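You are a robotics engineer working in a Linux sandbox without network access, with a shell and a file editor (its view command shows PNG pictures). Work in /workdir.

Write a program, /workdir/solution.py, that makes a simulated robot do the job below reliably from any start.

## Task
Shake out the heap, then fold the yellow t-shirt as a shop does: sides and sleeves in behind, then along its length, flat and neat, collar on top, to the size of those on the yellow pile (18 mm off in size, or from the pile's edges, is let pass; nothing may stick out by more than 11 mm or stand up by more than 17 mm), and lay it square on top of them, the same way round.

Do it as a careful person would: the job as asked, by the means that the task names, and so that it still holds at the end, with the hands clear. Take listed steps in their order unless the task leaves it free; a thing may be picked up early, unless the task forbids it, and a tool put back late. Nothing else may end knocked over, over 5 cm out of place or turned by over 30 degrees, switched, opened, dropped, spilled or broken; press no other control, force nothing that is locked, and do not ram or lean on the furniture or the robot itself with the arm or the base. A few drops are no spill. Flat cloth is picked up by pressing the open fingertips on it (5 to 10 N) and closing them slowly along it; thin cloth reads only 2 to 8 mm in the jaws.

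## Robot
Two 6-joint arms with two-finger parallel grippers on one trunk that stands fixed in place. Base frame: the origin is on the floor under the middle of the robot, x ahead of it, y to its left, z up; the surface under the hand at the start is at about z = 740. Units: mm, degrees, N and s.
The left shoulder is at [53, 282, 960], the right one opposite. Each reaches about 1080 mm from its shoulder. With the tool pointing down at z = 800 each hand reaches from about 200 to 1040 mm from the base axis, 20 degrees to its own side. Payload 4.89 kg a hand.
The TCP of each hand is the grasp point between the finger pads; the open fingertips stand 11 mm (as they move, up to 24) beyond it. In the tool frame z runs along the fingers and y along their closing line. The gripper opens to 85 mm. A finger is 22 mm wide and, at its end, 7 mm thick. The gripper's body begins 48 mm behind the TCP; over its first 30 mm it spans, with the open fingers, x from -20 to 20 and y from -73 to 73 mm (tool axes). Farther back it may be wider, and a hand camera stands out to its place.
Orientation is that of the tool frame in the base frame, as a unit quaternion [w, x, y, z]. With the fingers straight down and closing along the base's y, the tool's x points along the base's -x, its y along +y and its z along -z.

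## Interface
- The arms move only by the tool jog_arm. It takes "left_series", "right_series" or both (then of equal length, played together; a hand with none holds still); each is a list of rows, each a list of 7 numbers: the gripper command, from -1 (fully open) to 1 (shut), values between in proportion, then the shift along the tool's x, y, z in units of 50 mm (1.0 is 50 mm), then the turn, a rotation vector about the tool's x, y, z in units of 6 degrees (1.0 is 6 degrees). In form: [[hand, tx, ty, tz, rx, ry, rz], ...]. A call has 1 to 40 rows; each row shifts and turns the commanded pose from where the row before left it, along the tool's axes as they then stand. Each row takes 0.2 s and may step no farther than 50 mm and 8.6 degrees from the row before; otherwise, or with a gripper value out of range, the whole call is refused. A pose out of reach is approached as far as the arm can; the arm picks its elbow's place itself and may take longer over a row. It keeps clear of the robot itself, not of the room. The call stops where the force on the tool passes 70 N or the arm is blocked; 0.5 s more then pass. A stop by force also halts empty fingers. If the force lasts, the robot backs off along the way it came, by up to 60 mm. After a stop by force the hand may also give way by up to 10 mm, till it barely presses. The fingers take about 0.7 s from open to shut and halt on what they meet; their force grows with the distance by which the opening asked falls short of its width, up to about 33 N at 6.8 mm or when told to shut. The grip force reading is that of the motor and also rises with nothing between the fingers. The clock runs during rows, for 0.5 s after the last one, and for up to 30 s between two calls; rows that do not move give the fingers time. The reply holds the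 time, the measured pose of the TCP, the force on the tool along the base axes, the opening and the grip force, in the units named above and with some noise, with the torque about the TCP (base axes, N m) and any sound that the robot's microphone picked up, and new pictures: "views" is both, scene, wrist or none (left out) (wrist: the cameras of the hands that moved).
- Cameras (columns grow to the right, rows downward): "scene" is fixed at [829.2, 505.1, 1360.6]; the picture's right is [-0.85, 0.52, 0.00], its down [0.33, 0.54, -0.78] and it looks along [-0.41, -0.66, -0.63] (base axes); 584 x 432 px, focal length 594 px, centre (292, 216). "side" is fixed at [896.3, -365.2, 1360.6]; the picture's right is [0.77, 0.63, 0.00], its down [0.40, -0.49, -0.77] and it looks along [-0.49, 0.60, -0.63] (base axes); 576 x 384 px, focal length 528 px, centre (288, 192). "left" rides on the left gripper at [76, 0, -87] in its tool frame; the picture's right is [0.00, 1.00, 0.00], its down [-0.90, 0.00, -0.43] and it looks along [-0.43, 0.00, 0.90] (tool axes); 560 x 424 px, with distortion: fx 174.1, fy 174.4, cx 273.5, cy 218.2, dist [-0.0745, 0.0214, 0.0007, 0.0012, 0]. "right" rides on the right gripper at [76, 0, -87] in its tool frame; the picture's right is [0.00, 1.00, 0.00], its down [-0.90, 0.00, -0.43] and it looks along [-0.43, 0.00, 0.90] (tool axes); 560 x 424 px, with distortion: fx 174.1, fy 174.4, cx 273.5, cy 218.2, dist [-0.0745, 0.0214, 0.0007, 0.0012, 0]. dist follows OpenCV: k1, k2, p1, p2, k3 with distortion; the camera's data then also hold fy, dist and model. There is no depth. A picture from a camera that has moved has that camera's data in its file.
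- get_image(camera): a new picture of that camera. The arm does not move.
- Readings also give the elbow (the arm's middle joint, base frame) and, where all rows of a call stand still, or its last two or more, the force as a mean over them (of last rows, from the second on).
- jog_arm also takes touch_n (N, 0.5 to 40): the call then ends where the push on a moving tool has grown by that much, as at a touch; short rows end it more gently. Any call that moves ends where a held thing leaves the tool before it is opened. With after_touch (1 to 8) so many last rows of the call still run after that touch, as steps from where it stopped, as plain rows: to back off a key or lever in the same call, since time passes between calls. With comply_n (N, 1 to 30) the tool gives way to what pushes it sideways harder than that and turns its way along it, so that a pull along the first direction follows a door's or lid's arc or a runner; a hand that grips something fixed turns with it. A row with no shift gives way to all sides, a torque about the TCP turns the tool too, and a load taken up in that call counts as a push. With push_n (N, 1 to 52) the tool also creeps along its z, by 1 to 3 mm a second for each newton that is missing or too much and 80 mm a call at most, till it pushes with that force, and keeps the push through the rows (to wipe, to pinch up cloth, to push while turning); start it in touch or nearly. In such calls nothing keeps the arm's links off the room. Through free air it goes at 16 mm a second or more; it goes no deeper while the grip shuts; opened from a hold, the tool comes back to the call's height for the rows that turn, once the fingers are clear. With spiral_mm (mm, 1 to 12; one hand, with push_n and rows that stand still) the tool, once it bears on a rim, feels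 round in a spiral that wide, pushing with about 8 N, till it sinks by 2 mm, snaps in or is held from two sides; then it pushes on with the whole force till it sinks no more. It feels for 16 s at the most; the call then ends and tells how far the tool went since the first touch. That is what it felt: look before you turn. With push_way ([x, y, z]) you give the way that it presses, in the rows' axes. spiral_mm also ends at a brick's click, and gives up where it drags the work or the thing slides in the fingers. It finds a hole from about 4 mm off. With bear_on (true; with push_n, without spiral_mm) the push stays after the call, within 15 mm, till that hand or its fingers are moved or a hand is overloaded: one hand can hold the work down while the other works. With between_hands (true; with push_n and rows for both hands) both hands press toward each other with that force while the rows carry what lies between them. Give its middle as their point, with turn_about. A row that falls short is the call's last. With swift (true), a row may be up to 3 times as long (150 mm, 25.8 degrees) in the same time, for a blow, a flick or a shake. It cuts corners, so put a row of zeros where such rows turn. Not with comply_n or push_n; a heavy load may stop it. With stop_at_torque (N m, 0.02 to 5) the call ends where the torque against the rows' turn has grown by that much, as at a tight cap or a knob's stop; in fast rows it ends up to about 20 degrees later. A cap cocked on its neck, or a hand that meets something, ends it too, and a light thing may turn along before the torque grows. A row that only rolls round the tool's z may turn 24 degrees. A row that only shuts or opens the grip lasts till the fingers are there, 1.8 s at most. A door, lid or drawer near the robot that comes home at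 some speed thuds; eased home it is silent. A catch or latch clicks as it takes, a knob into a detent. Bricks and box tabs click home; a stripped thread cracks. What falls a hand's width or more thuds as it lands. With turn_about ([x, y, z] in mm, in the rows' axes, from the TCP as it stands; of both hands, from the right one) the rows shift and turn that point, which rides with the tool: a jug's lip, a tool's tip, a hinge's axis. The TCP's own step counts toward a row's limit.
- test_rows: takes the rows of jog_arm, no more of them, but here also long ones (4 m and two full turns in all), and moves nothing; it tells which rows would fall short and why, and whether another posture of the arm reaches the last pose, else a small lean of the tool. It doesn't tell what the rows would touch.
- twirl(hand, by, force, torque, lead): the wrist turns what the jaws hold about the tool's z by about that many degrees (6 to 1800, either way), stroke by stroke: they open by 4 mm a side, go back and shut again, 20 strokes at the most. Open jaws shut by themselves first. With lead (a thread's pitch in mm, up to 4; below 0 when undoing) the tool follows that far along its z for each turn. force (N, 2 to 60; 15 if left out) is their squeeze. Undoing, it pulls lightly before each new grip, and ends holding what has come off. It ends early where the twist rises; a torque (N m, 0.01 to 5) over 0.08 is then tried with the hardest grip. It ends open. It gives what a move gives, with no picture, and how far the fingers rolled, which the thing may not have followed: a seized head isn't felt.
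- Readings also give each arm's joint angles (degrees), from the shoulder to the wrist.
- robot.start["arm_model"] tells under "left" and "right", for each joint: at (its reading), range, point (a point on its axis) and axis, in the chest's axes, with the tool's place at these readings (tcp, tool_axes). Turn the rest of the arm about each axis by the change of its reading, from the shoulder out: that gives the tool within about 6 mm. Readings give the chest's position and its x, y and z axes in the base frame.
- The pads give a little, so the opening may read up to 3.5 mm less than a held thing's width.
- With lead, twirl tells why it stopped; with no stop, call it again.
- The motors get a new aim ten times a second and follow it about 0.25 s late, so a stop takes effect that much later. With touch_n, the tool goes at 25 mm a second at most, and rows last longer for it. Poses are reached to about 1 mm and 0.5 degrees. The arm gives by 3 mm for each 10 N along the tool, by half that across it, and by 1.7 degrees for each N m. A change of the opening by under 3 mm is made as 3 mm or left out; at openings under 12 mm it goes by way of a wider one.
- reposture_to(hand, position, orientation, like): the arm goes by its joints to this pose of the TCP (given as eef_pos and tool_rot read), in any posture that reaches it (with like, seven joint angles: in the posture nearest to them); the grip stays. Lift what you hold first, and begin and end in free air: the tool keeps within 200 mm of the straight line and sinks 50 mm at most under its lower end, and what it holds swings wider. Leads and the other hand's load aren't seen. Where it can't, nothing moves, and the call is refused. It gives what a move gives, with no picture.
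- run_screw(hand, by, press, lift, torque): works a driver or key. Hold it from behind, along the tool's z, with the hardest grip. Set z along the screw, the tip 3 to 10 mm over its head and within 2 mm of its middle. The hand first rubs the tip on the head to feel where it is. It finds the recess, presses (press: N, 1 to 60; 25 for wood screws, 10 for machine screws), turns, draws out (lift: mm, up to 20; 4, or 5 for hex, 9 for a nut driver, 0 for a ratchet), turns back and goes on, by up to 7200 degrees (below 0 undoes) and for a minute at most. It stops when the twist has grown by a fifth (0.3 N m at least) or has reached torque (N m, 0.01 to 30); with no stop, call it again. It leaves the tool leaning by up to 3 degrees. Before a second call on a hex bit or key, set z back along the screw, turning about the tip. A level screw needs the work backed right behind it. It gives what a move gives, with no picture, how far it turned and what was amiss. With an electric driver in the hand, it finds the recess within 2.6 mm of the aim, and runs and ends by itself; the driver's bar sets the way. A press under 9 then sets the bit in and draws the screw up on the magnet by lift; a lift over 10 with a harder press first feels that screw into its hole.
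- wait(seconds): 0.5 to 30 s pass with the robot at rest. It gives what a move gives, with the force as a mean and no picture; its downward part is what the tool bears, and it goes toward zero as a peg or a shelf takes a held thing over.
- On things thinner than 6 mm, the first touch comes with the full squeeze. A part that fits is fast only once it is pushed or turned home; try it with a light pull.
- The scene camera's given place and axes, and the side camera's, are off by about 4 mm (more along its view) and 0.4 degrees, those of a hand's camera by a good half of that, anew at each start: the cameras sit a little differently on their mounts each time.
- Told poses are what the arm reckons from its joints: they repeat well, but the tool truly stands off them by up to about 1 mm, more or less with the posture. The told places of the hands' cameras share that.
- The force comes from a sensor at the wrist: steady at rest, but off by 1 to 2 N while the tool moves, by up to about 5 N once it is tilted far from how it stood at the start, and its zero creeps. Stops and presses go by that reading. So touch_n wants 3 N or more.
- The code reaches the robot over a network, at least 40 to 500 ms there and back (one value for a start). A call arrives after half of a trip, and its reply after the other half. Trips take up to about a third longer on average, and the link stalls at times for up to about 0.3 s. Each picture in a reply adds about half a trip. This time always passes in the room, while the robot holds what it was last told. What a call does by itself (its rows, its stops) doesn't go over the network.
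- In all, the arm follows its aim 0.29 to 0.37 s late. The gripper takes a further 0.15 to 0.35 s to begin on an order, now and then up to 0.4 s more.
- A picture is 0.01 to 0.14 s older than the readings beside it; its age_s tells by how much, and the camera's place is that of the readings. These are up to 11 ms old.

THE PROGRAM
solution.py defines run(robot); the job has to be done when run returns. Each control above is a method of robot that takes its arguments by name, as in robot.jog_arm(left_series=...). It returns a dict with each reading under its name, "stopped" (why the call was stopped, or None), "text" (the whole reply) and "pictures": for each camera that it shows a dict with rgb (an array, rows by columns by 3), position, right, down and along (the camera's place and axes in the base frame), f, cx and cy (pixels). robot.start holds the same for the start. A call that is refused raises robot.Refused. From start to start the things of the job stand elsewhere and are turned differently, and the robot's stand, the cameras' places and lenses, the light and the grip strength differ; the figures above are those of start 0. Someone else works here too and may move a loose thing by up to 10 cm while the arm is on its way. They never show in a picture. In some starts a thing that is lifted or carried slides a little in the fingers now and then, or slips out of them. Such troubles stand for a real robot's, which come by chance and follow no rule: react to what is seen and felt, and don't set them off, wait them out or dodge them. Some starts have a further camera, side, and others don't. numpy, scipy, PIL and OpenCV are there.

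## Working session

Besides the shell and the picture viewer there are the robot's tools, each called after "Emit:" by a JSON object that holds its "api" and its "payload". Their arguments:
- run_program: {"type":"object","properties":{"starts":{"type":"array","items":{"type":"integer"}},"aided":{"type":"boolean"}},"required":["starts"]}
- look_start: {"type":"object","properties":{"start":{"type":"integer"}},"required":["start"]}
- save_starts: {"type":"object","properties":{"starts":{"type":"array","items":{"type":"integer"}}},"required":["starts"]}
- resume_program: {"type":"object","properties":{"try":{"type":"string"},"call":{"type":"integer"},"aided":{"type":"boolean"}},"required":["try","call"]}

Start 0 reads:
t: 0.0
left_eef_pos: [539.6, 261.2, 981.9]
left_tool_rot: [0.0, 0.0, 1.0, 0.0]
left_wrist_force: [0.0, 0.0, 0.0]
left_ft_torque: [0.0, 0.0, 0.0]
left_width: 85.0
left_finger_force: 0.1
left_joint angles: [3.0, 4.0, 0.0, 110.2, 114.1, 90.0, 3.0]
left_elbow: [88.8, 411.9, 1383.9]
right_eef_pos: [595.1, -166.2, 1009.6]
right_tool_rot: [0.0, -0.001, 1.0, 0.0]
right_wrist_force: [0.0, 0.0, 0.0]
right_ft_torque: [0.0, 0.0, 0.0]
right_width: 85.0
right_finger_force: 0.1
right_joint angles: [12.3, 14.1, 0.0, 93.8, 108.0, 90.0, 12.2]
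right_elbow: [160.1, -391.0, 1372.0]
chest position: [-0.1, -0.1, 960.1]
chest axes: [[1.0, 0.0004, 0.0], [-0.0004, 1.0, 0.0], [0.0, 0.0, 1.0]]
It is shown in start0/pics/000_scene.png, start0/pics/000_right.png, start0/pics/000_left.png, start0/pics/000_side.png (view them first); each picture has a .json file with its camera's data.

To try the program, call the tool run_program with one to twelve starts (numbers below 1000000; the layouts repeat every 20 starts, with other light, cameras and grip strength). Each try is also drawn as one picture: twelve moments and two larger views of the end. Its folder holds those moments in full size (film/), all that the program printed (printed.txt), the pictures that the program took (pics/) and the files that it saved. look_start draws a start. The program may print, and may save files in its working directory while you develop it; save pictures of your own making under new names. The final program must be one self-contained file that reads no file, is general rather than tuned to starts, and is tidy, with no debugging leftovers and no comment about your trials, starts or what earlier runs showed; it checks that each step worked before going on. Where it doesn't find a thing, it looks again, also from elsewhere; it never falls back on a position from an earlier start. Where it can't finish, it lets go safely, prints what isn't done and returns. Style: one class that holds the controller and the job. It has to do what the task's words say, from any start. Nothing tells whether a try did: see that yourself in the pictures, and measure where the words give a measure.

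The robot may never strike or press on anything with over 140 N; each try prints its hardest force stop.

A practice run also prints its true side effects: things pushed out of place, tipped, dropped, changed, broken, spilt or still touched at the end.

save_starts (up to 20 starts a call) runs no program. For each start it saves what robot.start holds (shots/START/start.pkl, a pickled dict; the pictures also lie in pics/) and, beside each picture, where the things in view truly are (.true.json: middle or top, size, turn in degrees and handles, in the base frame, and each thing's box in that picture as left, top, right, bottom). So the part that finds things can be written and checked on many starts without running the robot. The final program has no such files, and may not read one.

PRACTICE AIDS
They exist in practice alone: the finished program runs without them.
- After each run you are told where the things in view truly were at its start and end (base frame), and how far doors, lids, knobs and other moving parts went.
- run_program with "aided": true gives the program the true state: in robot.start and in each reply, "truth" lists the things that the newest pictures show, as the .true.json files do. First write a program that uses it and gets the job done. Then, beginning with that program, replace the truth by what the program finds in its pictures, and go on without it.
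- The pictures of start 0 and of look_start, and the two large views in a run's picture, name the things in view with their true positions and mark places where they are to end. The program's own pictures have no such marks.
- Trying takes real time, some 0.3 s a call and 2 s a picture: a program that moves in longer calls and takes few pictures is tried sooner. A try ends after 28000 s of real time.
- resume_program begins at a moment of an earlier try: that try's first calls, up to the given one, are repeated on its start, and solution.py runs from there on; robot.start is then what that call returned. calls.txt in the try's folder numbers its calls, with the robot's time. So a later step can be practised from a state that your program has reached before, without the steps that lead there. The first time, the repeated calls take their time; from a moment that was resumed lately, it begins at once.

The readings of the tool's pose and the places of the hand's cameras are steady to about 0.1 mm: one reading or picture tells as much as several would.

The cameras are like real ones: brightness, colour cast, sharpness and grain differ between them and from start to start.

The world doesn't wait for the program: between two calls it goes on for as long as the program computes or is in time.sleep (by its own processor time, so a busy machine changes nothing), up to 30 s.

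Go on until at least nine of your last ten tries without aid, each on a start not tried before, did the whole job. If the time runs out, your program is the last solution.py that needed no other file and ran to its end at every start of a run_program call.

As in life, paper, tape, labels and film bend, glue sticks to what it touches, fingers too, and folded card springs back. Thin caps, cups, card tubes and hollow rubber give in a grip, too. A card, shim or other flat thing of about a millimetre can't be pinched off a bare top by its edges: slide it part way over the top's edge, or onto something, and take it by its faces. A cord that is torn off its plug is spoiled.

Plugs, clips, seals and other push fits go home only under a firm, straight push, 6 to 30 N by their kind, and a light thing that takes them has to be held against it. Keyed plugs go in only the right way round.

```bash
cd /workdir; ls -laR . | head -50; nproc; free -g; python3 -c "import numpy, scipy, cv2, PIL; print(numpy.__version__, scipy.__version__, cv2.__version__, PIL.__version__)"; cat start0/pics/*.json
```

```text
.:
total 16
drwxr-xr-x  4 agent agent 4096 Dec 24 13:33 .
drwxr-xr-x 22 root  root  4096 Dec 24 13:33 ..
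drwxr-xr-x  2 agent agent 4096 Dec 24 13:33 pics
drwxr-xr-x  3 agent agent 4096 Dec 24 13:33 start0

./pics:
total 8
drwxr-xr-x 2 agent agent 4096 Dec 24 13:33 .
drwxr-xr-x 4 agent agent 4096 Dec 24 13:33 ..

./start0:
total 12
drwxr-xr-x 3 agent agent 4096 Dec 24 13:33 .
drwxr-xr-x 4 agent agent 4096 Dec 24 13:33 ..
drwxr-xr-x 2 agent agent 4096 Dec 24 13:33 pics

./start0/pics:
total 1264
drwxr-xr-x 2 agent agent   4096 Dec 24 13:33 .
drwxr-xr-x 3 agent agent   4096 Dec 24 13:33 ..
-rw-r--r-- 1 agent agent    268 Jan  1  1970 000_left.json
-rw-r--r-- 1 agent agent 305442 Jan  1  1970 000_left.png
-rw-r--r-- 1 agent agent    267 Jan  1  1970 000_right.json
-rw-r--r-- 1 agent agent 277625 Jan  1  1970 000_right.png
-rw-r--r-- 1 agent agent    196 Jan  1  1970 000_scene.json
-rw-r--r-- 1 agent agent 319809 Jan  1  1970 000_scene.png
-rw-r--r-- 1 agent agent    194 Jan  1  1970 000_side.json
-rw-r--r-- 1 agent agent 359308 Jan  1  1970 000_side.png
2
               total        used        free      shared  buff/cache   available
Mem:               3           0           3           0           0           3
Swap:              0           0           0
2.3.5 1.16.1 4.12.0 12.3.0
{"position": [464.0, 260.5, 1069.2], "right": [-0.0007, 1.0, 0.0], "down": [0.9033, 0.0006, 0.4292], "along": [0.4292, 0.0003, -0.9033], "f": 174.1, "cx": 273.5, "cy": 218.2, "fy": 174.4, "dist": [-0.0745, 0.0214, 0.0007, 0.0012, 0], "model": "radial", "age_s": 0.046}{"position": [518.2, -166.3, 1096.9], "right": [-0.0012, 1.0, 0.0002], "down": [0.9028, 0.001, 0.43], "along": [0.43, 0.0008, -0.9028], "f": 174.1, "cx": 273.5, "cy": 218.2, "fy": 174.4, "dist": [-0.0745, 0.0214, 0.0007, 0.0012, 0], "model": "radial", "age_s": 0.041}{"position": [829.2, 505.1, 1360.6], "right": [-0.8523, 0.5231, 0.0],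 "down": [0.3291, 0.5363, -0.7772], "along": [-0.4065, -0.6624, -0.6292], "f": 593.5, "cx": 292.0, "cy": 216.0, "age_s": 0.036}{"position": [896.3, -365.2, 1360.6], "right": [0.7739, 0.6333, 0.0], "down": [0.4019, -0.491, -0.7729], "along": [-0.4895, 0.5981, -0.6345], "f": 527.5, "cx": 288.0, "cy": 192.0, "age_s": 0.05}
```

View /workdir/start0/pics/000_scene.png

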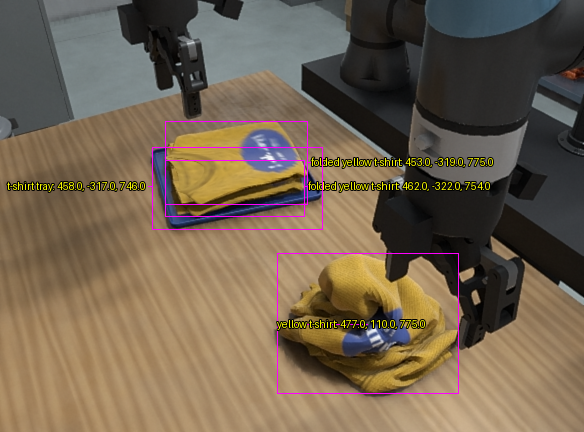

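View /workdir/start0/pics/000_side.png

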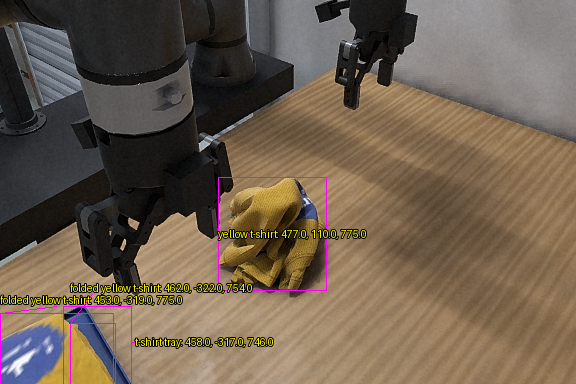

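View /workdir/start0/pics/000_left.png

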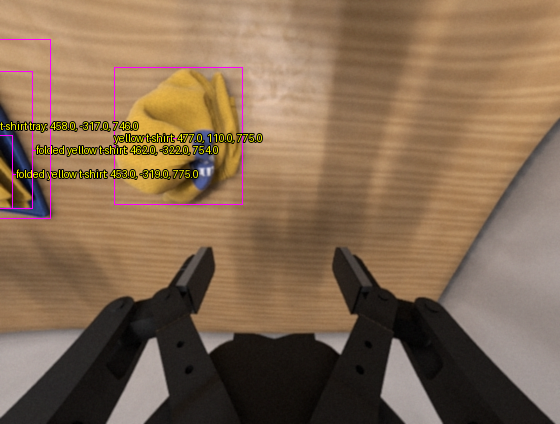

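View /workdir/start0/pics/000_right.png

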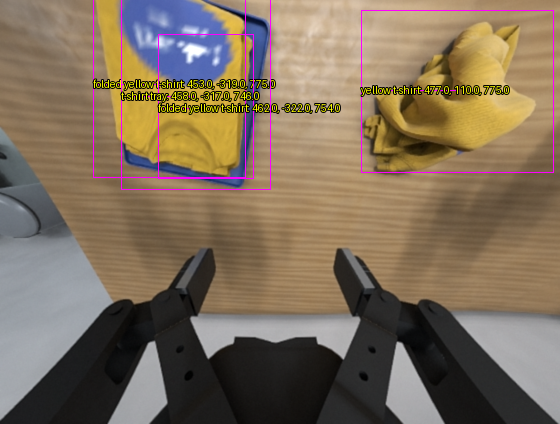

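Emit:
{"api": "save_starts", "payload": {"starts": [0,1,2,3,4,5,6,7,8,9,10,11,12,13,14,15,16,17,18,19]}}

```text
shots/0: start.pkl, pics/000_scene.true.json, pics/000_right.true.json, pics/000_left.true.json, pics/000_side.true.json
shots/1: start.pkl, pics/000_scene.true.json, pics/000_right.true.json, pics/000_left.true.json, pics/000_side.true.json
shots/2: start.pkl, pics/000_scene.true.json, pics/000_right.true.json, pics/000_left.true.json, pics/000_side.true.json
shots/3: start.pkl, pics/000_scene.true.json, pics/000_right.true.json, pics/000_left.true.json, pics/000_side.true.json
shots/4: start.pkl, pics/000_scene.true.json, pics/000_right.true.json, pics/000_left.true.json, pics/000_side.true.json
shots/5: start.pkl, pics/000_scene.true.json, pics/000_right.true.json, pics/000_left.true.json, pics/000_side.true.json
shots/6: start.pkl, pics/000_scene.true.json, pics/000_right.true.json, pics/000_left.true.json, pics/000_side.true.json
shots/7: start.pkl, pics/000_scene.true.json, pics/000_right.true.json, pics/000_left.true.json, pics/000_side.true.json
shots/8: start.pkl, pics/000_scene.true.json, pics/000_right.true.json, pics/000_left.true.json, pics/000_side.true.json
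shots/9: start.pkl, pics/000_scene.true.json, pics/000_right.true.json, pics/000_left.true.json, pics/000_side.true.json
shots/10: start.pkl, pics/000_scene.true.json, pics/000_right.true.json, pics/000_left.true.json, pics/000_side.true.json
shots/11: start.pkl, pics/000_scene.true.json, pics/000_right.true.json, pics/000_left.true.json, pics/000_side.true.json
shots/12: start.pkl, pics/000_scene.true.json, pics/000_right.true.json, pics/000_left.true.json, pics/000_side.true.json
shots/13: start.pkl, pics/000_scene.true.json, pics/000_right.true.json, pics/000_left.true.json, pics/000_side.true.json
shots/14: start.pkl, pics/000_scene.true.json, pics/000_right.true.json, pics/000_left.true.json, pics/000_side.true.json
shots/15: start.pkl, pics/000_scene.true.json, pics/000_right.true.json, pics/000_left.true.json, pics/000_side.true.json
shots/16: start.pkl, pics/000_scene.true.json, pics/000_right.true.json, pics/000_left.true.json, pics/000_side.true.json
shots/17: start.pkl, pics/000_scene.true.json, pics/000_right.true.json, pics/000_left.true.json, pics/000_side.true.json
shots/18: start.pkl, pics/000_scene.true.json, pics/000_right.true.json, pics/000_left.true.json, pics/000_side.true.json
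shots/19: start.pkl, pics/000_scene.true.json, pics/000_right.true.json, pics/000_left.true.json, pics/000_side.true.json
```

```bash
cd /workdir; ls -la shots/0 shots/0/pics; cat shots/0/pics/000_scene.true.json; echo; python3 -c "
import pickle, pprint
d=pickle.load(open('shots/0/start.pkl','rb'))
for k,v in d.items():
    if k=='pictures':
        for c,p in v.items():
            print(c,{kk:(vv if kk!='rgb' else vv.shape) for kk,vv in p.items()})
    else:
        print(k); pprint.pprint(v,width=200)
"
```

```text
shots/0:
total 2796
drwxr-xr-x  3 agent agent    4096 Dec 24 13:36 .
drwxr-xr-x 22 agent agent    4096 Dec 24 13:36 ..
drwxr-xr-x  2 agent agent    4096 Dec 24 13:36 pics
-rw-r--r--  1 agent agent 2850283 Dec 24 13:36 start.pkl

shots/0/pics:
total 1324
drwxr-xr-x 2 agent agent   4096 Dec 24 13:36 .
drwxr-xr-x 3 agent agent   4096 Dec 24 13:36 ..
-rw-r--r-- 1 agent agent    268 Jan  1  1970 000_left.json
-rw-r--r-- 1 agent agent 318311 Jan  1  1970 000_left.png
-rw-r--r-- 1 agent agent    930 Jan  1  1970 000_left.true.json
-rw-r--r-- 1 agent agent    267 Jan  1  1970 000_right.json
-rw-r--r-- 1 agent agent 286869 Jan  1  1970 000_right.png
-rw-r--r-- 1 agent agent    932 Jan  1  1970 000_right.true.json
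-rw-r--r-- 1 agent agent    196 Jan  1  1970 000_scene.json
-rw-r--r-- 1 agent agent 332828 Jan  1  1970 000_scene.png
-rw-r--r-- 1 agent agent    936 Jan  1  1970 000_scene.true.json
-rw-r--r-- 1 agent agent    194 Jan  1  1970 000_side.json
-rw-r--r-- 1 agent agent 367018 Jan  1  1970 000_side.png
-rw-r--r-- 1 agent agent    932 Jan  1  1970 000_side.true.json
{"time_s": 0.0, "things": [{"name": "yellow t-shirt", "centre": [477.0, 110.0, 775.0], "corners": [[368.0, 178.0, 744.0], [449.0, 10.0, 746.0], [574.0, 45.0, 750.0], [515.0, 195.0, 750.0]], "top_z": 868.0, "own_corners": [[396.0, 115.0, 742.0], [472.0, 133.0, 741.0], [494.0, 12.0, 741.0], [416.0, 183.0, 744.0]], "lies_open": 0.17, "neck": [568.0, 57.0, 741.0], "box": [277, 253, 458, 393]}, {"name": "folded yellow t-shirt", "centre": [453.0, -319.0, 775.0], "size": [215.0, 244.0, 21.0], "yaw": -102.0, "tilt": 0, "foot_top_z": [765.0, 785.0], "box": [165, 121, 307, 204]}, {"name": "folded yellow t-shirt", "centre": [462.0, -322.0, 754.0], "size": [215.0, 244.0, 21.0], "yaw": -104.0, "tilt": 0, "foot_top_z": [742.0, 766.0], "box": [165, 160, 304, 216]}, {"name": "t-shirt tray", "centre": [458.0, -317.0, 746.0], "size": [240.0, 265.0, 13.0], "yaw": -103.0, "tilt": 0, "foot_top_z": [740.0, 753.0], "box": [152, 147, 322, 229]}]}
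stopped
None
text
('t: 0.0\n'
 'left_eef_pos: [539.6, 261.2, 981.9]\n'
 'left_tool_rot: [0.0, 0.0, 1.0, 0.0]\n'
 'left_wrist_force: [0.0, 0.0, 0.0]\n'
 'left_ft_torque: [0.0, 0.0, 0.0]\n'
 'left_width: 85.0\n'
 'left_finger_force: 0.1\n'
 'left_joint angles: [3.0, 4.0, 0.0, 110.2, 114.1, 90.0, 3.0]\n'
 'left_elbow: [88.8, 411.9, 1383.9]\n'
 'right_eef_pos: [595.1, -166.2, 1009.6]\n'
 'right_tool_rot: [0.0, -0.001, 1.0, 0.0]\n'
 'right_wrist_force: [0.0, 0.0, 0.0]\n'
 'right_ft_torque: [0.0, 0.0, 0.0]\n'
 'right_width: 85.0\n'
 'right_finger_force: 0.1\n'
 'right_joint angles: [12.3, 14.1, 0.0, 93.8, 108.0, 90.0, 12.2]\n'
 'right_elbow: [160.1, -391.0, 1372.0]\n'
 'chest position: [-0.1, -0.1, 960.1]\n'
 'chest axes: [[1.0, 0.0004, 0.0], [-0.0004, 1.0, 0.0], [0.0, 0.0, 1.0]]')
t
0.0
left_eef_pos
[539.6, 261.2, 981.9]
left_tool_rot
[0.0, 0.0, 1.0, 0.0]
left_wrist_force
[0.0, 0.0, 0.0]
left_ft_torque
[0.0, 0.0, 0.0]
left_width
85.0
left_finger_force
0.1
left_joint angles
[3.0, 4.0, 0.0, 110.2, 114.1, 90.0, 3.0]
left_elbow
[88.8, 411.9, 1383.9]
right_eef_pos
[595.1, -166.2, 1009.6]
right_tool_rot
[0.0, -0.001, 1.0, 0.0]
right_wrist_force
[0.0, 0.0, 0.0]
right_ft_torque
[0.0, 0.0, 0.0]
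right_width
85.0
right_finger_force
0.1
right_joint angles
[12.3, 14.1, 0.0, 93.8, 108.0, 90.0, 12.2]
right_elbow
[160.1, -391.0, 1372.0]
chest position
[-0.1, -0.1, 960.1]
chest axes
[[1.0, 0.0004, 0.0], [-0.0004, 1.0, 0.0], [0.0, 0.0, 1.0]]
scene {'position': array([ 829.2,  505.1, 1360.6]), 'right': array([-0.8523,  0.5231,  0.    ]), 'down': array([ 0.3291,  0.5363, -0.7772]), 'along': array([-0.4065, -0.6624, -0.6292]), 'f': 593.5, 'cx': 292.0, 'cy': 216.0, 'age_s': 0.036, 'rgb': (432, 584, 3)}
right {'position': array([ 518.2, -166.3, 1096.9]), 'right': array([-1.2e-03,  1.0e+00,  2.0e-04]), 'down': array([0.9028, 0.001 , 0.43  ]), 'along': array([ 4.300e-01,  8.000e-04, -9.028e-01]), 'f': 174.1, 'cx': 273.5, 'cy': 218.2, 'fy': 174.4, 'dist': array([-0.0745,  0.0214,  0.0007,  0.0012,  0.    ]), 'model': 'radial', 'age_s': 0.041, 'rgb': (424, 560, 3)}
left {'position': array([ 464. ,  260.5, 1069.2]), 'right': array([-7.e-04,  1.e+00,  0.e+00]), 'down': array([9.033e-01, 6.000e-04, 4.292e-01]), 'along': array([ 4.292e-01,  3.000e-04, -9.033e-01]), 'f': 174.1, 'cx': 273.5, 'cy': 218.2, 'fy': 174.4, 'dist': array([-0.0745,  0.0214,  0.0007,  0.0012,  0.    ]), 'model': 'radial', 'age_s': 0.046, 'rgb': (424, 560, 3)}
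side {'position': array([ 896.3, -365.2, 1360.6]), 'right': array([0.7739, 0.6333, 0.    ]), 'down': array([ 0.4019, -0.491 , -0.7729]), 'along': array([-0.4895,  0.5981, -0.6345]), 'f': 527.5, 'cx': 288.0, 'cy': 192.0, 'age_s': 0.05, 'rgb': (384, 576, 3)}
arm_model
{'left': {'at': [2.97, 3.95, 0.0, 110.17, 114.12, 90.0, 2.99],
          'axis': [[0.0, 0.0, -1.0], [0.0518, 0.9987, 0.0], [0.0, 0.0, 0.0], [0.0518, 0.9987, 0.0], [-0.0518, -0.9987, 0.0], [0.9987, -0.0518, 0.0001], [-0.0001, 0.0, 1.0]],
          'point': [[60.0, 420.0, 0.0], [52.9, 282.2, 0.0], [52.9, 282.2, 0.0], [88.9, 411.5, 424.0], [446.2, 393.0, 263.8], [439.6, 266.1, 263.8], [539.5, 260.9, 163.8]],
          'range': [[-170.0, 170.0], [-95.0, 112.0], [0.0, 0.0], [2.0, 164.0], [-66.0, 273.0], [-170.0, 170.0], [-175.0, 175.0]],
          'slides': [False, False, False, False, False, False, False],
          'tcp': [539.5, 260.9, 21.8],
          'tool_axes': [[-1.0, -0.0004, -0.0001], [-0.0004, 1.0, 0.0], [0.0001, 0.0, -1.0]]},
 'right': {'at': [12.26, 14.08, 0.0, 93.85, 107.97, 89.98, 12.22],
           'axis': [[0.0, 0.0, 1.0], [-0.2123, 0.9772, 0.0], [0.0, 0.0, 0.0], [-0.2123, 0.9772, 0.0], [0.2123, -0.9772, 0.0], [-0.9772, -0.2123, -0.0007], [0.0006, 0.0005, -1.0]],
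           'point': [[60.0, -420.0, 0.0], [30.7, -285.1, 0.0], [30.7, -285.1, 0.0], [159.6, -391.2, 412.2], [524.0, -312.0, 291.5], [497.1, -187.9, 291.5], [594.8, -166.6, 191.6]],
           'range': [[-170.0, 170.0], [-95.0, 112.0], [0.0, 0.0], [2.0, 164.0], [-66.0, 273.0], [-170.0, 170.0], [-175.0, 175.0]],
           'slides': [False, False, False, False, False, False, False],
           'tcp': [594.9, -166.5, 49.6],
           'tool_axes': [[-1.0, -0.0008, -0.0006], [-0.0008, 1.0, 0.0005], [0.0006, 0.0005, -1.0]]}}
```

```bash
cd /workdir; python3 -c "
import json,glob,pickle
for s in range(20):
    seen={}
    for f in sorted(glob.glob(f'shots/{s}/pics/*.true.json')):
        j=json.load(open(f))
        items=j if isinstance(j,list) else j.get('things',j)
        for t in items:
            t=dict(t); t.pop('box',None)
            seen[json.dumps(t)]=1
    d=pickle.load(open(f'shots/{s}/start.pkl','rb'))
    print('== ',s, list(d['pictures']), d['left_eef_pos'], d['right_eef_pos'])
    for k in seen: print('   ',k)
"; which gcc g++ cc clang; pip list 2>/dev/null
```

```text
==  0 ['scene', 'right', 'left', 'side'] [539.6, 261.2, 981.9] [595.1, -166.2, 1009.6]
    {"name": "yellow t-shirt", "centre": [477.0, 110.0, 775.0], "corners": [[368.0, 178.0, 744.0], [449.0, 10.0, 746.0], [574.0, 45.0, 750.0], [515.0, 195.0, 750.0]], "top_z": 868.0, "own_corners": [[396.0, 115.0, 742.0], [472.0, 133.0, 741.0], [494.0, 12.0, 741.0], [416.0, 183.0, 744.0]], "lies_open": 0.17, "neck": [568.0, 57.0, 741.0]}
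    {"name": "folded yellow t-shirt", "centre": [453.0, -319.0, 775.0], "size": [215.0, 244.0, 21.0], "yaw": -102.0, "tilt": 0, "foot_top_z": [765.0, 785.0]}
    {"name": "folded yellow t-shirt", "centre": [462.0, -322.0, 754.0], "size": [215.0, 244.0, 21.0], "yaw": -104.0, "tilt": 0, "foot_top_z": [742.0, 766.0]}
    {"name": "t-shirt tray", "centre": [458.0, -317.0, 746.0], "size": [240.0, 265.0, 13.0], "yaw": -103.0, "tilt": 0, "foot_top_z": [740.0, 753.0]}
==  1 ['scene', 'right', 'left', 'side'] [648.9, 244.1, 1008.0] [523.9, -199.7, 999.1]
    {"name": "yellow t-shirt", "centre": [477.0, 60.0, 775.0], "corners": [[368.0, 128.0, 744.0], [449.0, -40.0, 746.0], [574.0, -6.0, 750.0], [515.0, 145.0, 750.0]], "top_z": 868.0, "own_corners": [[396.0, 65.0, 742.0], [472.0, 83.0, 741.0], [494.0, -38.0, 741.0], [416.0, 133.0, 744.0]], "lies_open": 0.17, "neck": [568.0, 7.0, 741.0]}
    {"name": "folded yellow t-shirt", "centre": [464.0, -292.0, 775.0], "size": [215.0, 244.0, 21.0], "yaw": -114.0, "tilt": 0, "foot_top_z": [765.0, 785.0]}
    {"name": "folded yellow t-shirt", "centre": [474.0, -288.0, 754.0], "size": [215.0, 244.0, 21.0], "yaw": -116.0, "tilt": 0, "foot_top_z": [742.0, 766.0]}
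    {"name": "t-shirt tray", "centre": [470.0, -292.0, 746.0], "size": [240.0, 265.0, 13.0], "yaw": -115.0, "tilt": 0, "foot_top_z": [740.0, 753.0]}
==  2 ['scene', 'right', 'left', 'side'] [656.2, 387.0, 1024.0] [660.6, -212.0, 1020.2]
    {"name": "yellow t-shirt", "centre": [609.0, 140.0, 775.0], "corners": [[511.0, 206.0, 750.0], [571.0, 55.0, 750.0], [718.0, 72.0, 744.0], [637.0, 240.0, 746.0]], "top_z": 867.0, "own_corners": [[690.0, 135.0, 742.0], [614.0, 117.0, 741.0], [592.0, 238.0, 741.0], [670.0, 67.0, 744.0]], "lies_open": 0.17, "neck": [518.0, 193.0, 741.0]}
    {"name": "folded yellow t-shirt", "centre": [607.0, -213.0, 775.0], "size": [215.0, 244.0, 21.0], "yaw": -110.0, "tilt": 0, "foot_top_z": [765.0, 785.0]}
    {"name": "folded yellow t-shirt", "centre": [617.0, -211.0, 754.0], "size": [215.0, 244.0, 21.0], "yaw": -112.0, "tilt": 0, "foot_top_z": [742.0, 766.0]}
    {"name": "t-shirt tray", "centre": [613.0, -212.0, 746.0], "size": [240.0, 265.0, 13.0], "yaw": -111.0, "tilt": 0, "foot_top_z": [740.0, 753.0]}
==  3 ['scene', 'right', 'left', 'side'] [547.0, 273.3, 1015.6] [643.6, -315.1, 1024.1]
    {"name": "yellow t-shirt", "centre": [609.0, 40.0, 775.0], "corners": [[511.0, 106.0, 750.0], [571.0, -45.0, 750.0], [718.0, -27.0, 744.0], [637.0, 140.0, 746.0]], "top_z": 867.0, "own_corners": [[690.0, 36.0, 742.0], [614.0, 17.0, 741.0], [592.0, 138.0, 741.0], [670.0, -33.0, 744.0]], "lies_open": 0.17, "neck": [518.0, 93.0, 741.0]}
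    {"name": "folded yellow t-shirt", "centre": [592.0, -295.0, 775.0], "size": [215.0, 244.0, 21.0], "yaw": -111.0, "tilt": 0, "foot_top_z": [765.0, 785.0]}
    {"name": "folded yellow t-shirt", "centre": [602.0, -292.0, 754.0], "size": [215.0, 244.0, 21.0], "yaw": -113.0, "tilt": 0, "foot_top_z": [742.0, 766.0]}
    {"name": "t-shirt tray", "centre": [598.0, -294.0, 746.0], "size": [240.0, 265.0, 13.0], "yaw": -112.0, "tilt": 0, "foot_top_z": [740.0, 753.0]}
==  4 ['scene', 'right', 'left', 'side'] [615.0, 224.6, 1069.7] [618.1, -306.7, 1072.9]
    {"name": "yellow t-shirt", "centre": [577.0, 60.0, 775.0], "corners": [[468.0, 128.0, 744.0], [549.0, -40.0, 746.0], [674.0, -5.0, 750.0], [615.0, 145.0, 750.0]], "top_z": 868.0, "own_corners": [[496.0, 65.0, 742.0], [572.0, 83.0, 741.0], [594.0, -38.0, 741.0], [516.0, 133.0, 744.0]], "lies_open": 0.17, "neck": [668.0, 7.0, 741.0]}
    {"name": "folded yellow t-shirt", "centre": [564.0, -412.0, 775.0], "size": [215.0, 244.0, 21.0], "yaw": -83.0, "tilt": 0, "foot_top_z": [765.0, 785.0]}
    {"name": "folded yellow t-shirt", "centre": [576.0, -403.0, 754.0], "size": [215.0, 244.0, 21.0], "yaw": -86.0, "tilt": 0, "foot_top_z": [742.0, 766.0]}
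    {"name": "t-shirt tray", "centre": [569.0, -409.0, 746.0], "size": [240.0, 265.0, 13.0], "yaw": -85.0, "tilt": 0, "foot_top_z": [740.0, 753.0]}
==  5 ['scene', 'right', 'left', 'side'] [597.2, 411.0, 1034.7] [601.0, -143.1, 1066.6]
    {"name": "yellow t-shirt", "centre": [577.0, 160.0, 775.0], "corners": [[468.0, 228.0, 744.0], [549.0, 60.0, 746.0], [674.0, 94.0, 750.0], [615.0, 245.0, 750.0]], "top_z": 868.0, "own_corners": [[496.0, 165.0, 742.0], [572.0, 183.0, 741.0], [594.0, 62.0, 741.0], [516.0, 233.0, 744.0]], "lies_open": 0.17, "neck": [668.0, 107.0, 741.0]}
    {"name": "folded yellow t-shirt", "centre": [536.0, -289.0, 775.0], "size": [215.0, 244.0, 21.0], "yaw": -80.0, "tilt": 0, "foot_top_z": [765.0, 785.0]}
    {"name": "folded yellow t-shirt", "centre": [547.0, -277.0, 754.0], "size": [215.0, 244.0, 21.0], "yaw": -83.0, "tilt": 0, "foot_top_z": [742.0, 766.0]}
    {"name": "t-shirt tray", "centre": [541.0, -286.0, 746.0], "size": [240.0, 265.0, 13.0], "yaw": -82.0, "tilt": 0, "foot_top_z": [740.0, 753.0]}
==  6 ['scene', 'right', 'left', 'side'] [632.0, 279.0, 1003.5] [710.7, -274.3, 1009.7]
    {"name": "yellow t-shirt", "centre": [577.0, 60.0, 775.0], "corners": [[468.0, 128.0, 744.0], [549.0, -40.0, 746.0], [674.0, -5.0, 750.0], [615.0, 145.0, 750.0]], "top_z": 868.0, "own_corners": [[496.0, 65.0, 742.0], [572.0, 83.0, 741.0], [594.0, -38.0, 741.0], [516.0, 133.0, 744.0]], "lies_open": 0.17, "neck": [668.0, 7.0, 741.0]}
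    {"name": "folded yellow t-shirt", "centre": [562.0, -319.0, 775.0], "size": [215.0, 244.0, 21.0], "yaw": -69.0, "tilt": 0, "foot_top_z": [765.0, 785.0]}
    {"name": "folded yellow t-shirt", "centre": [571.0, -308.0, 754.0], "size": [215.0, 244.0, 21.0], "yaw": -71.0, "tilt": 0, "foot_top_z": [742.0, 766.0]}
    {"name": "t-shirt tray", "centre": [566.0, -314.0, 746.0], "size": [240.0, 265.0, 13.0], "yaw": -70.0, "tilt": 0, "foot_top_z": [740.0, 753.0]}
==  7 ['scene', 'right', 'left', 'side'] [698.8, 254.5, 1024.0] [533.7, -171.1, 1063.8]
    {"name": "yellow t-shirt", "centre": [509.0, 40.0, 775.0], "corners": [[411.0, 106.0, 750.0], [471.0, -45.0, 750.0], [618.0, -28.0, 744.0], [537.0, 140.0, 746.0]], "top_z": 867.0, "own_corners": [[590.0, 35.0, 742.0], [514.0, 17.0, 741.0], [492.0, 138.0, 741.0], [570.0, -33.0, 744.0]], "lies_open": 0.17, "neck": [418.0, 93.0, 741.0]}
    {"name": "folded yellow t-shirt", "centre": [487.0, -304.0, 775.0], "size": [215.0, 244.0, 21.0], "yaw": -105.0, "tilt": 0, "foot_top_z": [765.0, 785.0]}
    {"name": "folded yellow t-shirt", "centre": [497.0, -305.0, 754.0], "size": [215.0, 244.0, 21.0], "yaw": -108.0, "tilt": 0, "foot_top_z": [742.0, 766.0]}
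    {"name": "t-shirt tray", "centre": [493.0, -303.0, 746.0], "size": [240.0, 265.0, 13.0], "yaw": -107.0, "tilt": 0, "foot_top_z": [740.0, 753.0]}
==  8 ['scene', 'right', 'left', 'side'] [668.1, 340.7, 1019.1] [652.4, -227.6, 987.8]
    {"name": "yellow t-shirt", "centre": [559.0, 40.0, 775.0], "corners": [[461.0, 106.0, 750.0], [521.0, -45.0, 750.0], [668.0, -28.0, 744.0], [587.0, 140.0, 746.0]], "top_z": 867.0, "own_corners": [[640.0, 35.0, 742.0], [564.0, 17.0, 741.0], [542.0, 138.0, 741.0], [620.0, -33.0, 744.0]], "lies_open": 0.17, "neck": [468.0, 93.0, 741.0]}
    {"name": "folded yellow t-shirt", "centre": [561.0, -363.0, 775.0], "size": [215.0, 244.0, 21.0], "yaw": -65.0, "tilt": 0, "foot_top_z": [765.0, 785.0]}
    {"name": "folded yellow t-shirt", "centre": [568.0, -355.0, 754.0], "size": [215.0, 244.0, 21.0], "yaw": -68.0, "tilt": 0, "foot_top_z": [742.0, 766.0]}
    {"name": "t-shirt tray", "centre": [565.0, -358.0, 746.0], "size": [240.0, 265.0, 13.0], "yaw": -66.0, "tilt": 0, "foot_top_z": [740.0, 753.0]}
==  9 ['scene', 'right', 'left', 'side'] [587.8, 212.3, 989.4] [597.4, -233.6, 1067.0]
    {"name": "yellow t-shirt", "centre": [527.0, 60.0, 775.0], "corners": [[418.0, 128.0, 744.0], [499.0, -40.0, 746.0], [624.0, -6.0, 750.0], [565.0, 145.0, 750.0]], "top_z": 868.0, "own_corners": [[446.0, 65.0, 742.0], [522.0, 83.0, 741.0], [544.0, -38.0, 741.0], [466.0, 133.0, 744.0]], "lies_open": 0.17, "neck": [618.0, 7.0, 741.0]}
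    {"name": "folded yellow t-shirt", "centre": [512.0, -320.0, 775.0], "size": [215.0, 244.0, 21.0], "yaw": -102.0, "tilt": 0, "foot_top_z": [765.0, 785.0]}
    {"name": "folded yellow t-shirt", "centre": [522.0, -323.0, 754.0], "size": [215.0, 244.0, 21.0], "yaw": -104.0, "tilt": 0, "foot_top_z": [742.0, 766.0]}
    {"name": "t-shirt tray", "centre": [518.0, -319.0, 746.0], "size": [240.0, 265.0, 13.0], "yaw": -103.0, "tilt": 0, "foot_top_z": [740.0, 753.0]}
==  10 ['scene', 'right', 'left', 'side'] [549.6, 235.6, 1079.2] [619.6, -252.5, 1007.6]
    {"name": "yellow t-shirt", "centre": [609.0, 40.0, 775.0], "corners": [[511.0, 106.0, 750.0], [571.0, -45.0, 750.0], [718.0, -28.0, 744.0], [637.0, 140.0, 746.0]], "top_z": 867.0, "own_corners": [[690.0, 35.0, 742.0], [614.0, 17.0, 741.0], [592.0, 138.0, 741.0], [670.0, -33.0, 744.0]], "lies_open": 0.17, "neck": [518.0, 93.0, 741.0]}
    {"name": "folded yellow t-shirt", "centre": [588.0, -332.0, 775.0], "size": [215.0, 244.0, 21.0], "yaw": -70.0, "tilt": 0, "foot_top_z": [765.0, 785.0]}
    {"name": "folded yellow t-shirt", "centre": [597.0, -321.0, 754.0], "size": [215.0, 244.0, 21.0], "yaw": -72.0, "tilt": 0, "foot_top_z": [742.0, 766.0]}
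    {"name": "t-shirt tray", "centre": [592.0, -328.0, 746.0], "size": [240.0, 265.0, 13.0], "yaw": -71.0, "tilt": 0, "foot_top_z": [740.0, 753.0]}
==  11 ['scene', 'right', 'left', 'side'] [625.3, 319.2, 1043.3] [629.5, -237.4, 1072.7]
    {"name": "yellow t-shirt", "centre": [459.0, 40.0, 775.0], "corners": [[361.0, 106.0, 750.0], [421.0, -45.0, 750.0], [568.0, -28.0, 744.0], [487.0, 140.0, 746.0]], "top_z": 867.0, "own_corners": [[540.0, 35.0, 742.0], [464.0, 17.0, 741.0], [442.0, 138.0, 741.0], [520.0, -33.0, 744.0]], "lies_open": 0.17, "neck": [368.0, 93.0, 741.0]}
    {"name": "folded yellow t-shirt", "centre": [436.0, -336.0, 775.0], "size": [215.0, 244.0, 21.0], "yaw": -74.0, "tilt": 0, "foot_top_z": [765.0, 785.0]}
    {"name": "folded yellow t-shirt", "centre": [445.0, -323.0, 754.0], "size": [215.0, 244.0, 21.0], "yaw": -77.0, "tilt": 0, "foot_top_z": [742.0, 766.0]}
    {"name": "t-shirt tray", "centre": [440.0, -332.0, 746.0], "size": [240.0, 265.0, 13.0], "yaw": -76.0, "tilt": 0, "foot_top_z": [740.0, 753.0]}
==  12 ['scene', 'right', 'left', 'side'] [624.6, 256.1, 1068.8] [589.6, -207.6, 1018.4]
    {"name": "yellow t-shirt", "centre": [509.0, 40.0, 775.0], "corners": [[411.0, 106.0, 750.0], [471.0, -45.0, 750.0], [618.0, -28.0, 744.0], [537.0, 140.0, 746.0]], "top_z": 867.0, "own_corners": [[590.0, 35.0, 742.0], [514.0, 17.0, 741.0], [492.0, 138.0, 741.0], [570.0, -33.0, 744.0]], "lies_open": 0.17, "neck": [418.0, 93.0, 741.0]}
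    {"name": "folded yellow t-shirt", "centre": [509.0, -353.0, 775.0], "size": [215.0, 244.0, 21.0], "yaw": -77.0, "tilt": 0, "foot_top_z": [765.0, 785.0]}
    {"name": "folded yellow t-shirt", "centre": [519.0, -341.0, 754.0], "size": [215.0, 244.0, 21.0], "yaw": -80.0, "tilt": 0, "foot_top_z": [742.0, 766.0]}
    {"name": "t-shirt tray", "centre": [513.0, -349.0, 746.0], "size": [240.0, 265.0, 13.0], "yaw": -78.0, "tilt": 0, "foot_top_z": [740.0, 753.0]}
==  13 ['scene', 'right', 'left', 'side'] [537.9, 275.5, 1042.4] [551.9, -97.3, 1026.0]
    {"name": "yellow t-shirt", "centre": [559.0, 140.0, 775.0], "corners": [[461.0, 206.0, 750.0], [521.0, 55.0, 750.0], [668.0, 72.0, 744.0], [587.0, 240.0, 746.0]], "top_z": 867.0, "own_corners": [[640.0, 135.0, 742.0], [564.0, 117.0, 741.0], [542.0, 238.0, 741.0], [620.0, 67.0, 744.0]], "lies_open": 0.17, "neck": [468.0, 193.0, 741.0]}
    {"name": "folded yellow t-shirt", "centre": [562.0, -200.0, 775.0], "size": [215.0, 244.0, 21.0], "yaw": -98.0, "tilt": 0, "foot_top_z": [765.0, 785.0]}
    {"name": "folded yellow t-shirt", "centre": [571.0, -204.0, 754.0], "size": [215.0, 244.0, 21.0], "yaw": -101.0, "tilt": 0, "foot_top_z": [742.0, 766.0]}
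    {"name": "t-shirt tray", "centre": [567.0, -198.0, 746.0], "size": [240.0, 265.0, 13.0], "yaw": -99.0, "tilt": 0, "foot_top_z": [740.0, 753.0]}
==  14 ['scene', 'right', 'left', 'side'] [545.6, 348.0, 1026.8] [620.9, -223.5, 992.1]
    {"name": "yellow t-shirt", "centre": [559.0, 140.0, 775.0], "corners": [[461.0, 206.0, 750.0], [521.0, 55.0, 750.0], [668.0, 72.0, 744.0], [587.0, 240.0, 746.0]], "top_z": 867.0, "own_corners": [[640.0, 135.0, 742.0], [564.0, 117.0, 741.0], [542.0, 238.0, 741.0], [620.0, 67.0, 744.0]], "lies_open": 0.17, "neck": [468.0, 193.0, 741.0]}
    {"name": "folded yellow t-shirt", "centre": [555.0, -209.0, 775.0], "size": [215.0, 244.0, 21.0], "yaw": -113.0, "tilt": 0, "foot_top_z": [765.0, 785.0]}
    {"name": "folded yellow t-shirt", "centre": [565.0, -206.0, 754.0], "size": [215.0, 244.0, 21.0], "yaw": -115.0, "tilt": 0, "foot_top_z": [742.0, 766.0]}
    {"name": "t-shirt tray", "centre": [561.0, -209.0, 746.0], "size": [240.0, 265.0, 13.0], "yaw": -114.0, "tilt": 0, "foot_top_z": [740.0, 753.0]}
==  15 ['scene', 'right', 'left', 'side'] [640.0, 293.9, 1016.6] [641.9, -188.2, 1047.0]
    {"name": "yellow t-shirt", "centre": [459.0, 90.0, 775.0], "corners": [[361.0, 156.0, 750.0], [421.0, 5.0, 750.0], [568.0, 22.0, 744.0], [487.0, 190.0, 746.0]], "top_z": 867.0, "own_corners": [[540.0, 85.0, 742.0], [464.0, 67.0, 741.0], [442.0, 188.0, 741.0], [520.0, 17.0, 744.0]], "lies_open": 0.17, "neck": [368.0, 143.0, 741.0]}
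    {"name": "folded yellow t-shirt", "centre": [457.0, -290.0, 775.0], "size": [215.0, 244.0, 21.0], "yaw": -88.0, "tilt": 0, "foot_top_z": [765.0, 785.0]}
    {"name": "folded yellow t-shirt", "centre": [466.0, -285.0, 754.0], "size": [215.0, 244.0, 21.0], "yaw": -91.0, "tilt": 0, "foot_top_z": [742.0, 766.0]}
    {"name": "t-shirt tray", "centre": [462.0, -287.0, 746.0], "size": [240.0, 265.0, 13.0], "yaw": -90.0, "tilt": 0, "foot_top_z": [740.0, 753.0]}
==  16 ['scene', 'right', 'left', 'side'] [503.9, 244.2, 1011.2] [612.5, -247.3, 1063.7]
    {"name": "yellow t-shirt", "centre": [627.0, 60.0, 775.0], "corners": [[518.0, 128.0, 744.0], [599.0, -40.0, 746.0], [724.0, -6.0, 750.0], [665.0, 145.0, 750.0]], "top_z": 868.0, "own_corners": [[546.0, 65.0, 742.0], [622.0, 83.0, 741.0], [644.0, -38.0, 741.0], [566.0, 133.0, 744.0]], "lies_open": 0.17, "neck": [718.0, 7.0, 741.0]}
    {"name": "folded yellow t-shirt", "centre": [598.0, -388.0, 775.0], "size": [215.0, 244.0, 21.0], "yaw": -102.0, "tilt": 0, "foot_top_z": [765.0, 785.0]}
    {"name": "folded yellow t-shirt", "centre": [608.0, -391.0, 754.0], "size": [215.0, 244.0, 21.0], "yaw": -105.0, "tilt": 0, "foot_top_z": [742.0, 766.0]}
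    {"name": "t-shirt tray", "centre": [604.0, -387.0, 746.0], "size": [240.0, 265.0, 13.0], "yaw": -103.0, "tilt": 0, "foot_top_z": [740.0, 753.0]}
==  17 ['scene', 'right', 'left', 'side'] [518.5, 213.6, 1038.4] [692.6, -232.3, 974.1]
    {"name": "yellow t-shirt", "centre": [459.0, 90.0, 775.0], "corners": [[361.0, 156.0, 750.0], [421.0, 5.0, 750.0], [568.0, 22.0, 744.0], [487.0, 190.0, 746.0]], "top_z": 867.0, "own_corners": [[540.0, 85.0, 742.0], [464.0, 67.0, 741.0], [442.0, 188.0, 741.0], [520.0, 17.0, 744.0]], "lies_open": 0.17, "neck": [368.0, 143.0, 741.0]}
    {"name": "folded yellow t-shirt", "centre": [465.0, -268.0, 775.0], "size": [215.0, 244.0, 21.0], "yaw": -83.0, "tilt": 0, "foot_top_z": [765.0, 785.0]}
    {"name": "folded yellow t-shirt", "centre": [477.0, -258.0, 754.0], "size": [215.0, 244.0, 21.0], "yaw": -85.0, "tilt": 0, "foot_top_z": [742.0, 766.0]}
    {"name": "t-shirt tray", "centre": [470.0, -265.0, 746.0], "size": [240.0, 265.0, 13.0], "yaw": -84.0, "tilt": 0, "foot_top_z": [740.0, 753.0]}
==  18 ['scene', 'right', 'left', 'side'] [626.1, 438.0, 1055.3] [664.4, -239.1, 981.7]
    {"name": "yellow t-shirt", "centre": [527.0, 160.0, 775.0], "corners": [[418.0, 228.0, 744.0], [499.0, 60.0, 746.0], [624.0, 94.0, 750.0], [565.0, 245.0, 750.0]], "top_z": 868.0, "own_corners": [[446.0, 165.0, 742.0], [522.0, 183.0, 741.0], [544.0, 62.0, 741.0], [466.0, 233.0, 744.0]], "lies_open": 0.17, "neck": [618.0, 107.0, 741.0]}
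    {"name": "folded yellow t-shirt", "centre": [517.0, -237.0, 775.0], "size": [215.0, 244.0, 21.0], "yaw": -80.0, "tilt": 0, "foot_top_z": [765.0, 785.0]}
    {"name": "folded yellow t-shirt", "centre": [528.0, -224.0, 754.0], "size": [215.0, 244.0, 21.0], "yaw": -82.0, "tilt": 0, "foot_top_z": [742.0, 766.0]}
    {"name": "t-shirt tray", "centre": [522.0, -233.0, 746.0], "size": [240.0, 265.0, 13.0], "yaw": -81.0, "tilt": 0, "foot_top_z": [740.0, 753.0]}
==  19 ['scene', 'right', 'left', 'side'] [638.8, 294.5, 1080.0] [587.1, -293.1, 1079.4]
    {"name": "yellow t-shirt", "centre": [609.0, 40.0, 775.0], "corners": [[511.0, 106.0, 750.0], [571.0, -45.0, 750.0], [718.0, -28.0, 744.0], [637.0, 140.0, 746.0]], "top_z": 867.0, "own_corners": [[690.0, 35.0, 742.0], [614.0, 17.0, 741.0], [592.0, 138.0, 741.0], [670.0, -33.0, 744.0]], "lies_open": 0.17, "neck": [518.0, 93.0, 741.0]}
    {"name": "folded yellow t-shirt", "centre": [618.0, -325.0, 775.0], "size": [215.0, 244.0, 21.0], "yaw": -102.0, "tilt": 0, "foot_top_z": [765.0, 785.0]}
    {"name": "folded yellow t-shirt", "centre": [628.0, -328.0, 754.0], "size": [215.0, 244.0, 21.0], "yaw": -104.0, "tilt": 0, "foot_top_z": [742.0, 766.0]}
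    {"name": "t-shirt tray", "centre": [624.0, -323.0, 746.0], "size": [240.0, 265.0, 13.0], "yaw": -103.0, "tilt": 0, "foot_top_z": [740.0, 753.0]}which: no gcc in (/usr/local/sbin:/usr/local/bin:/usr/sbin:/usr/bin:/sbin:/bin)
which: no g++ in (/usr/local/sbin:/usr/local/bin:/usr/sbin:/usr/bin:/sbin:/bin)
which: no cc in (/usr/local/sbin:/usr/local/bin:/usr/sbin:/usr/bin:/sbin:/bin)
which: no clang in (/usr/local/sbin:/usr/local/bin:/usr/sbin:/usr/bin:/sbin:/bin)
```

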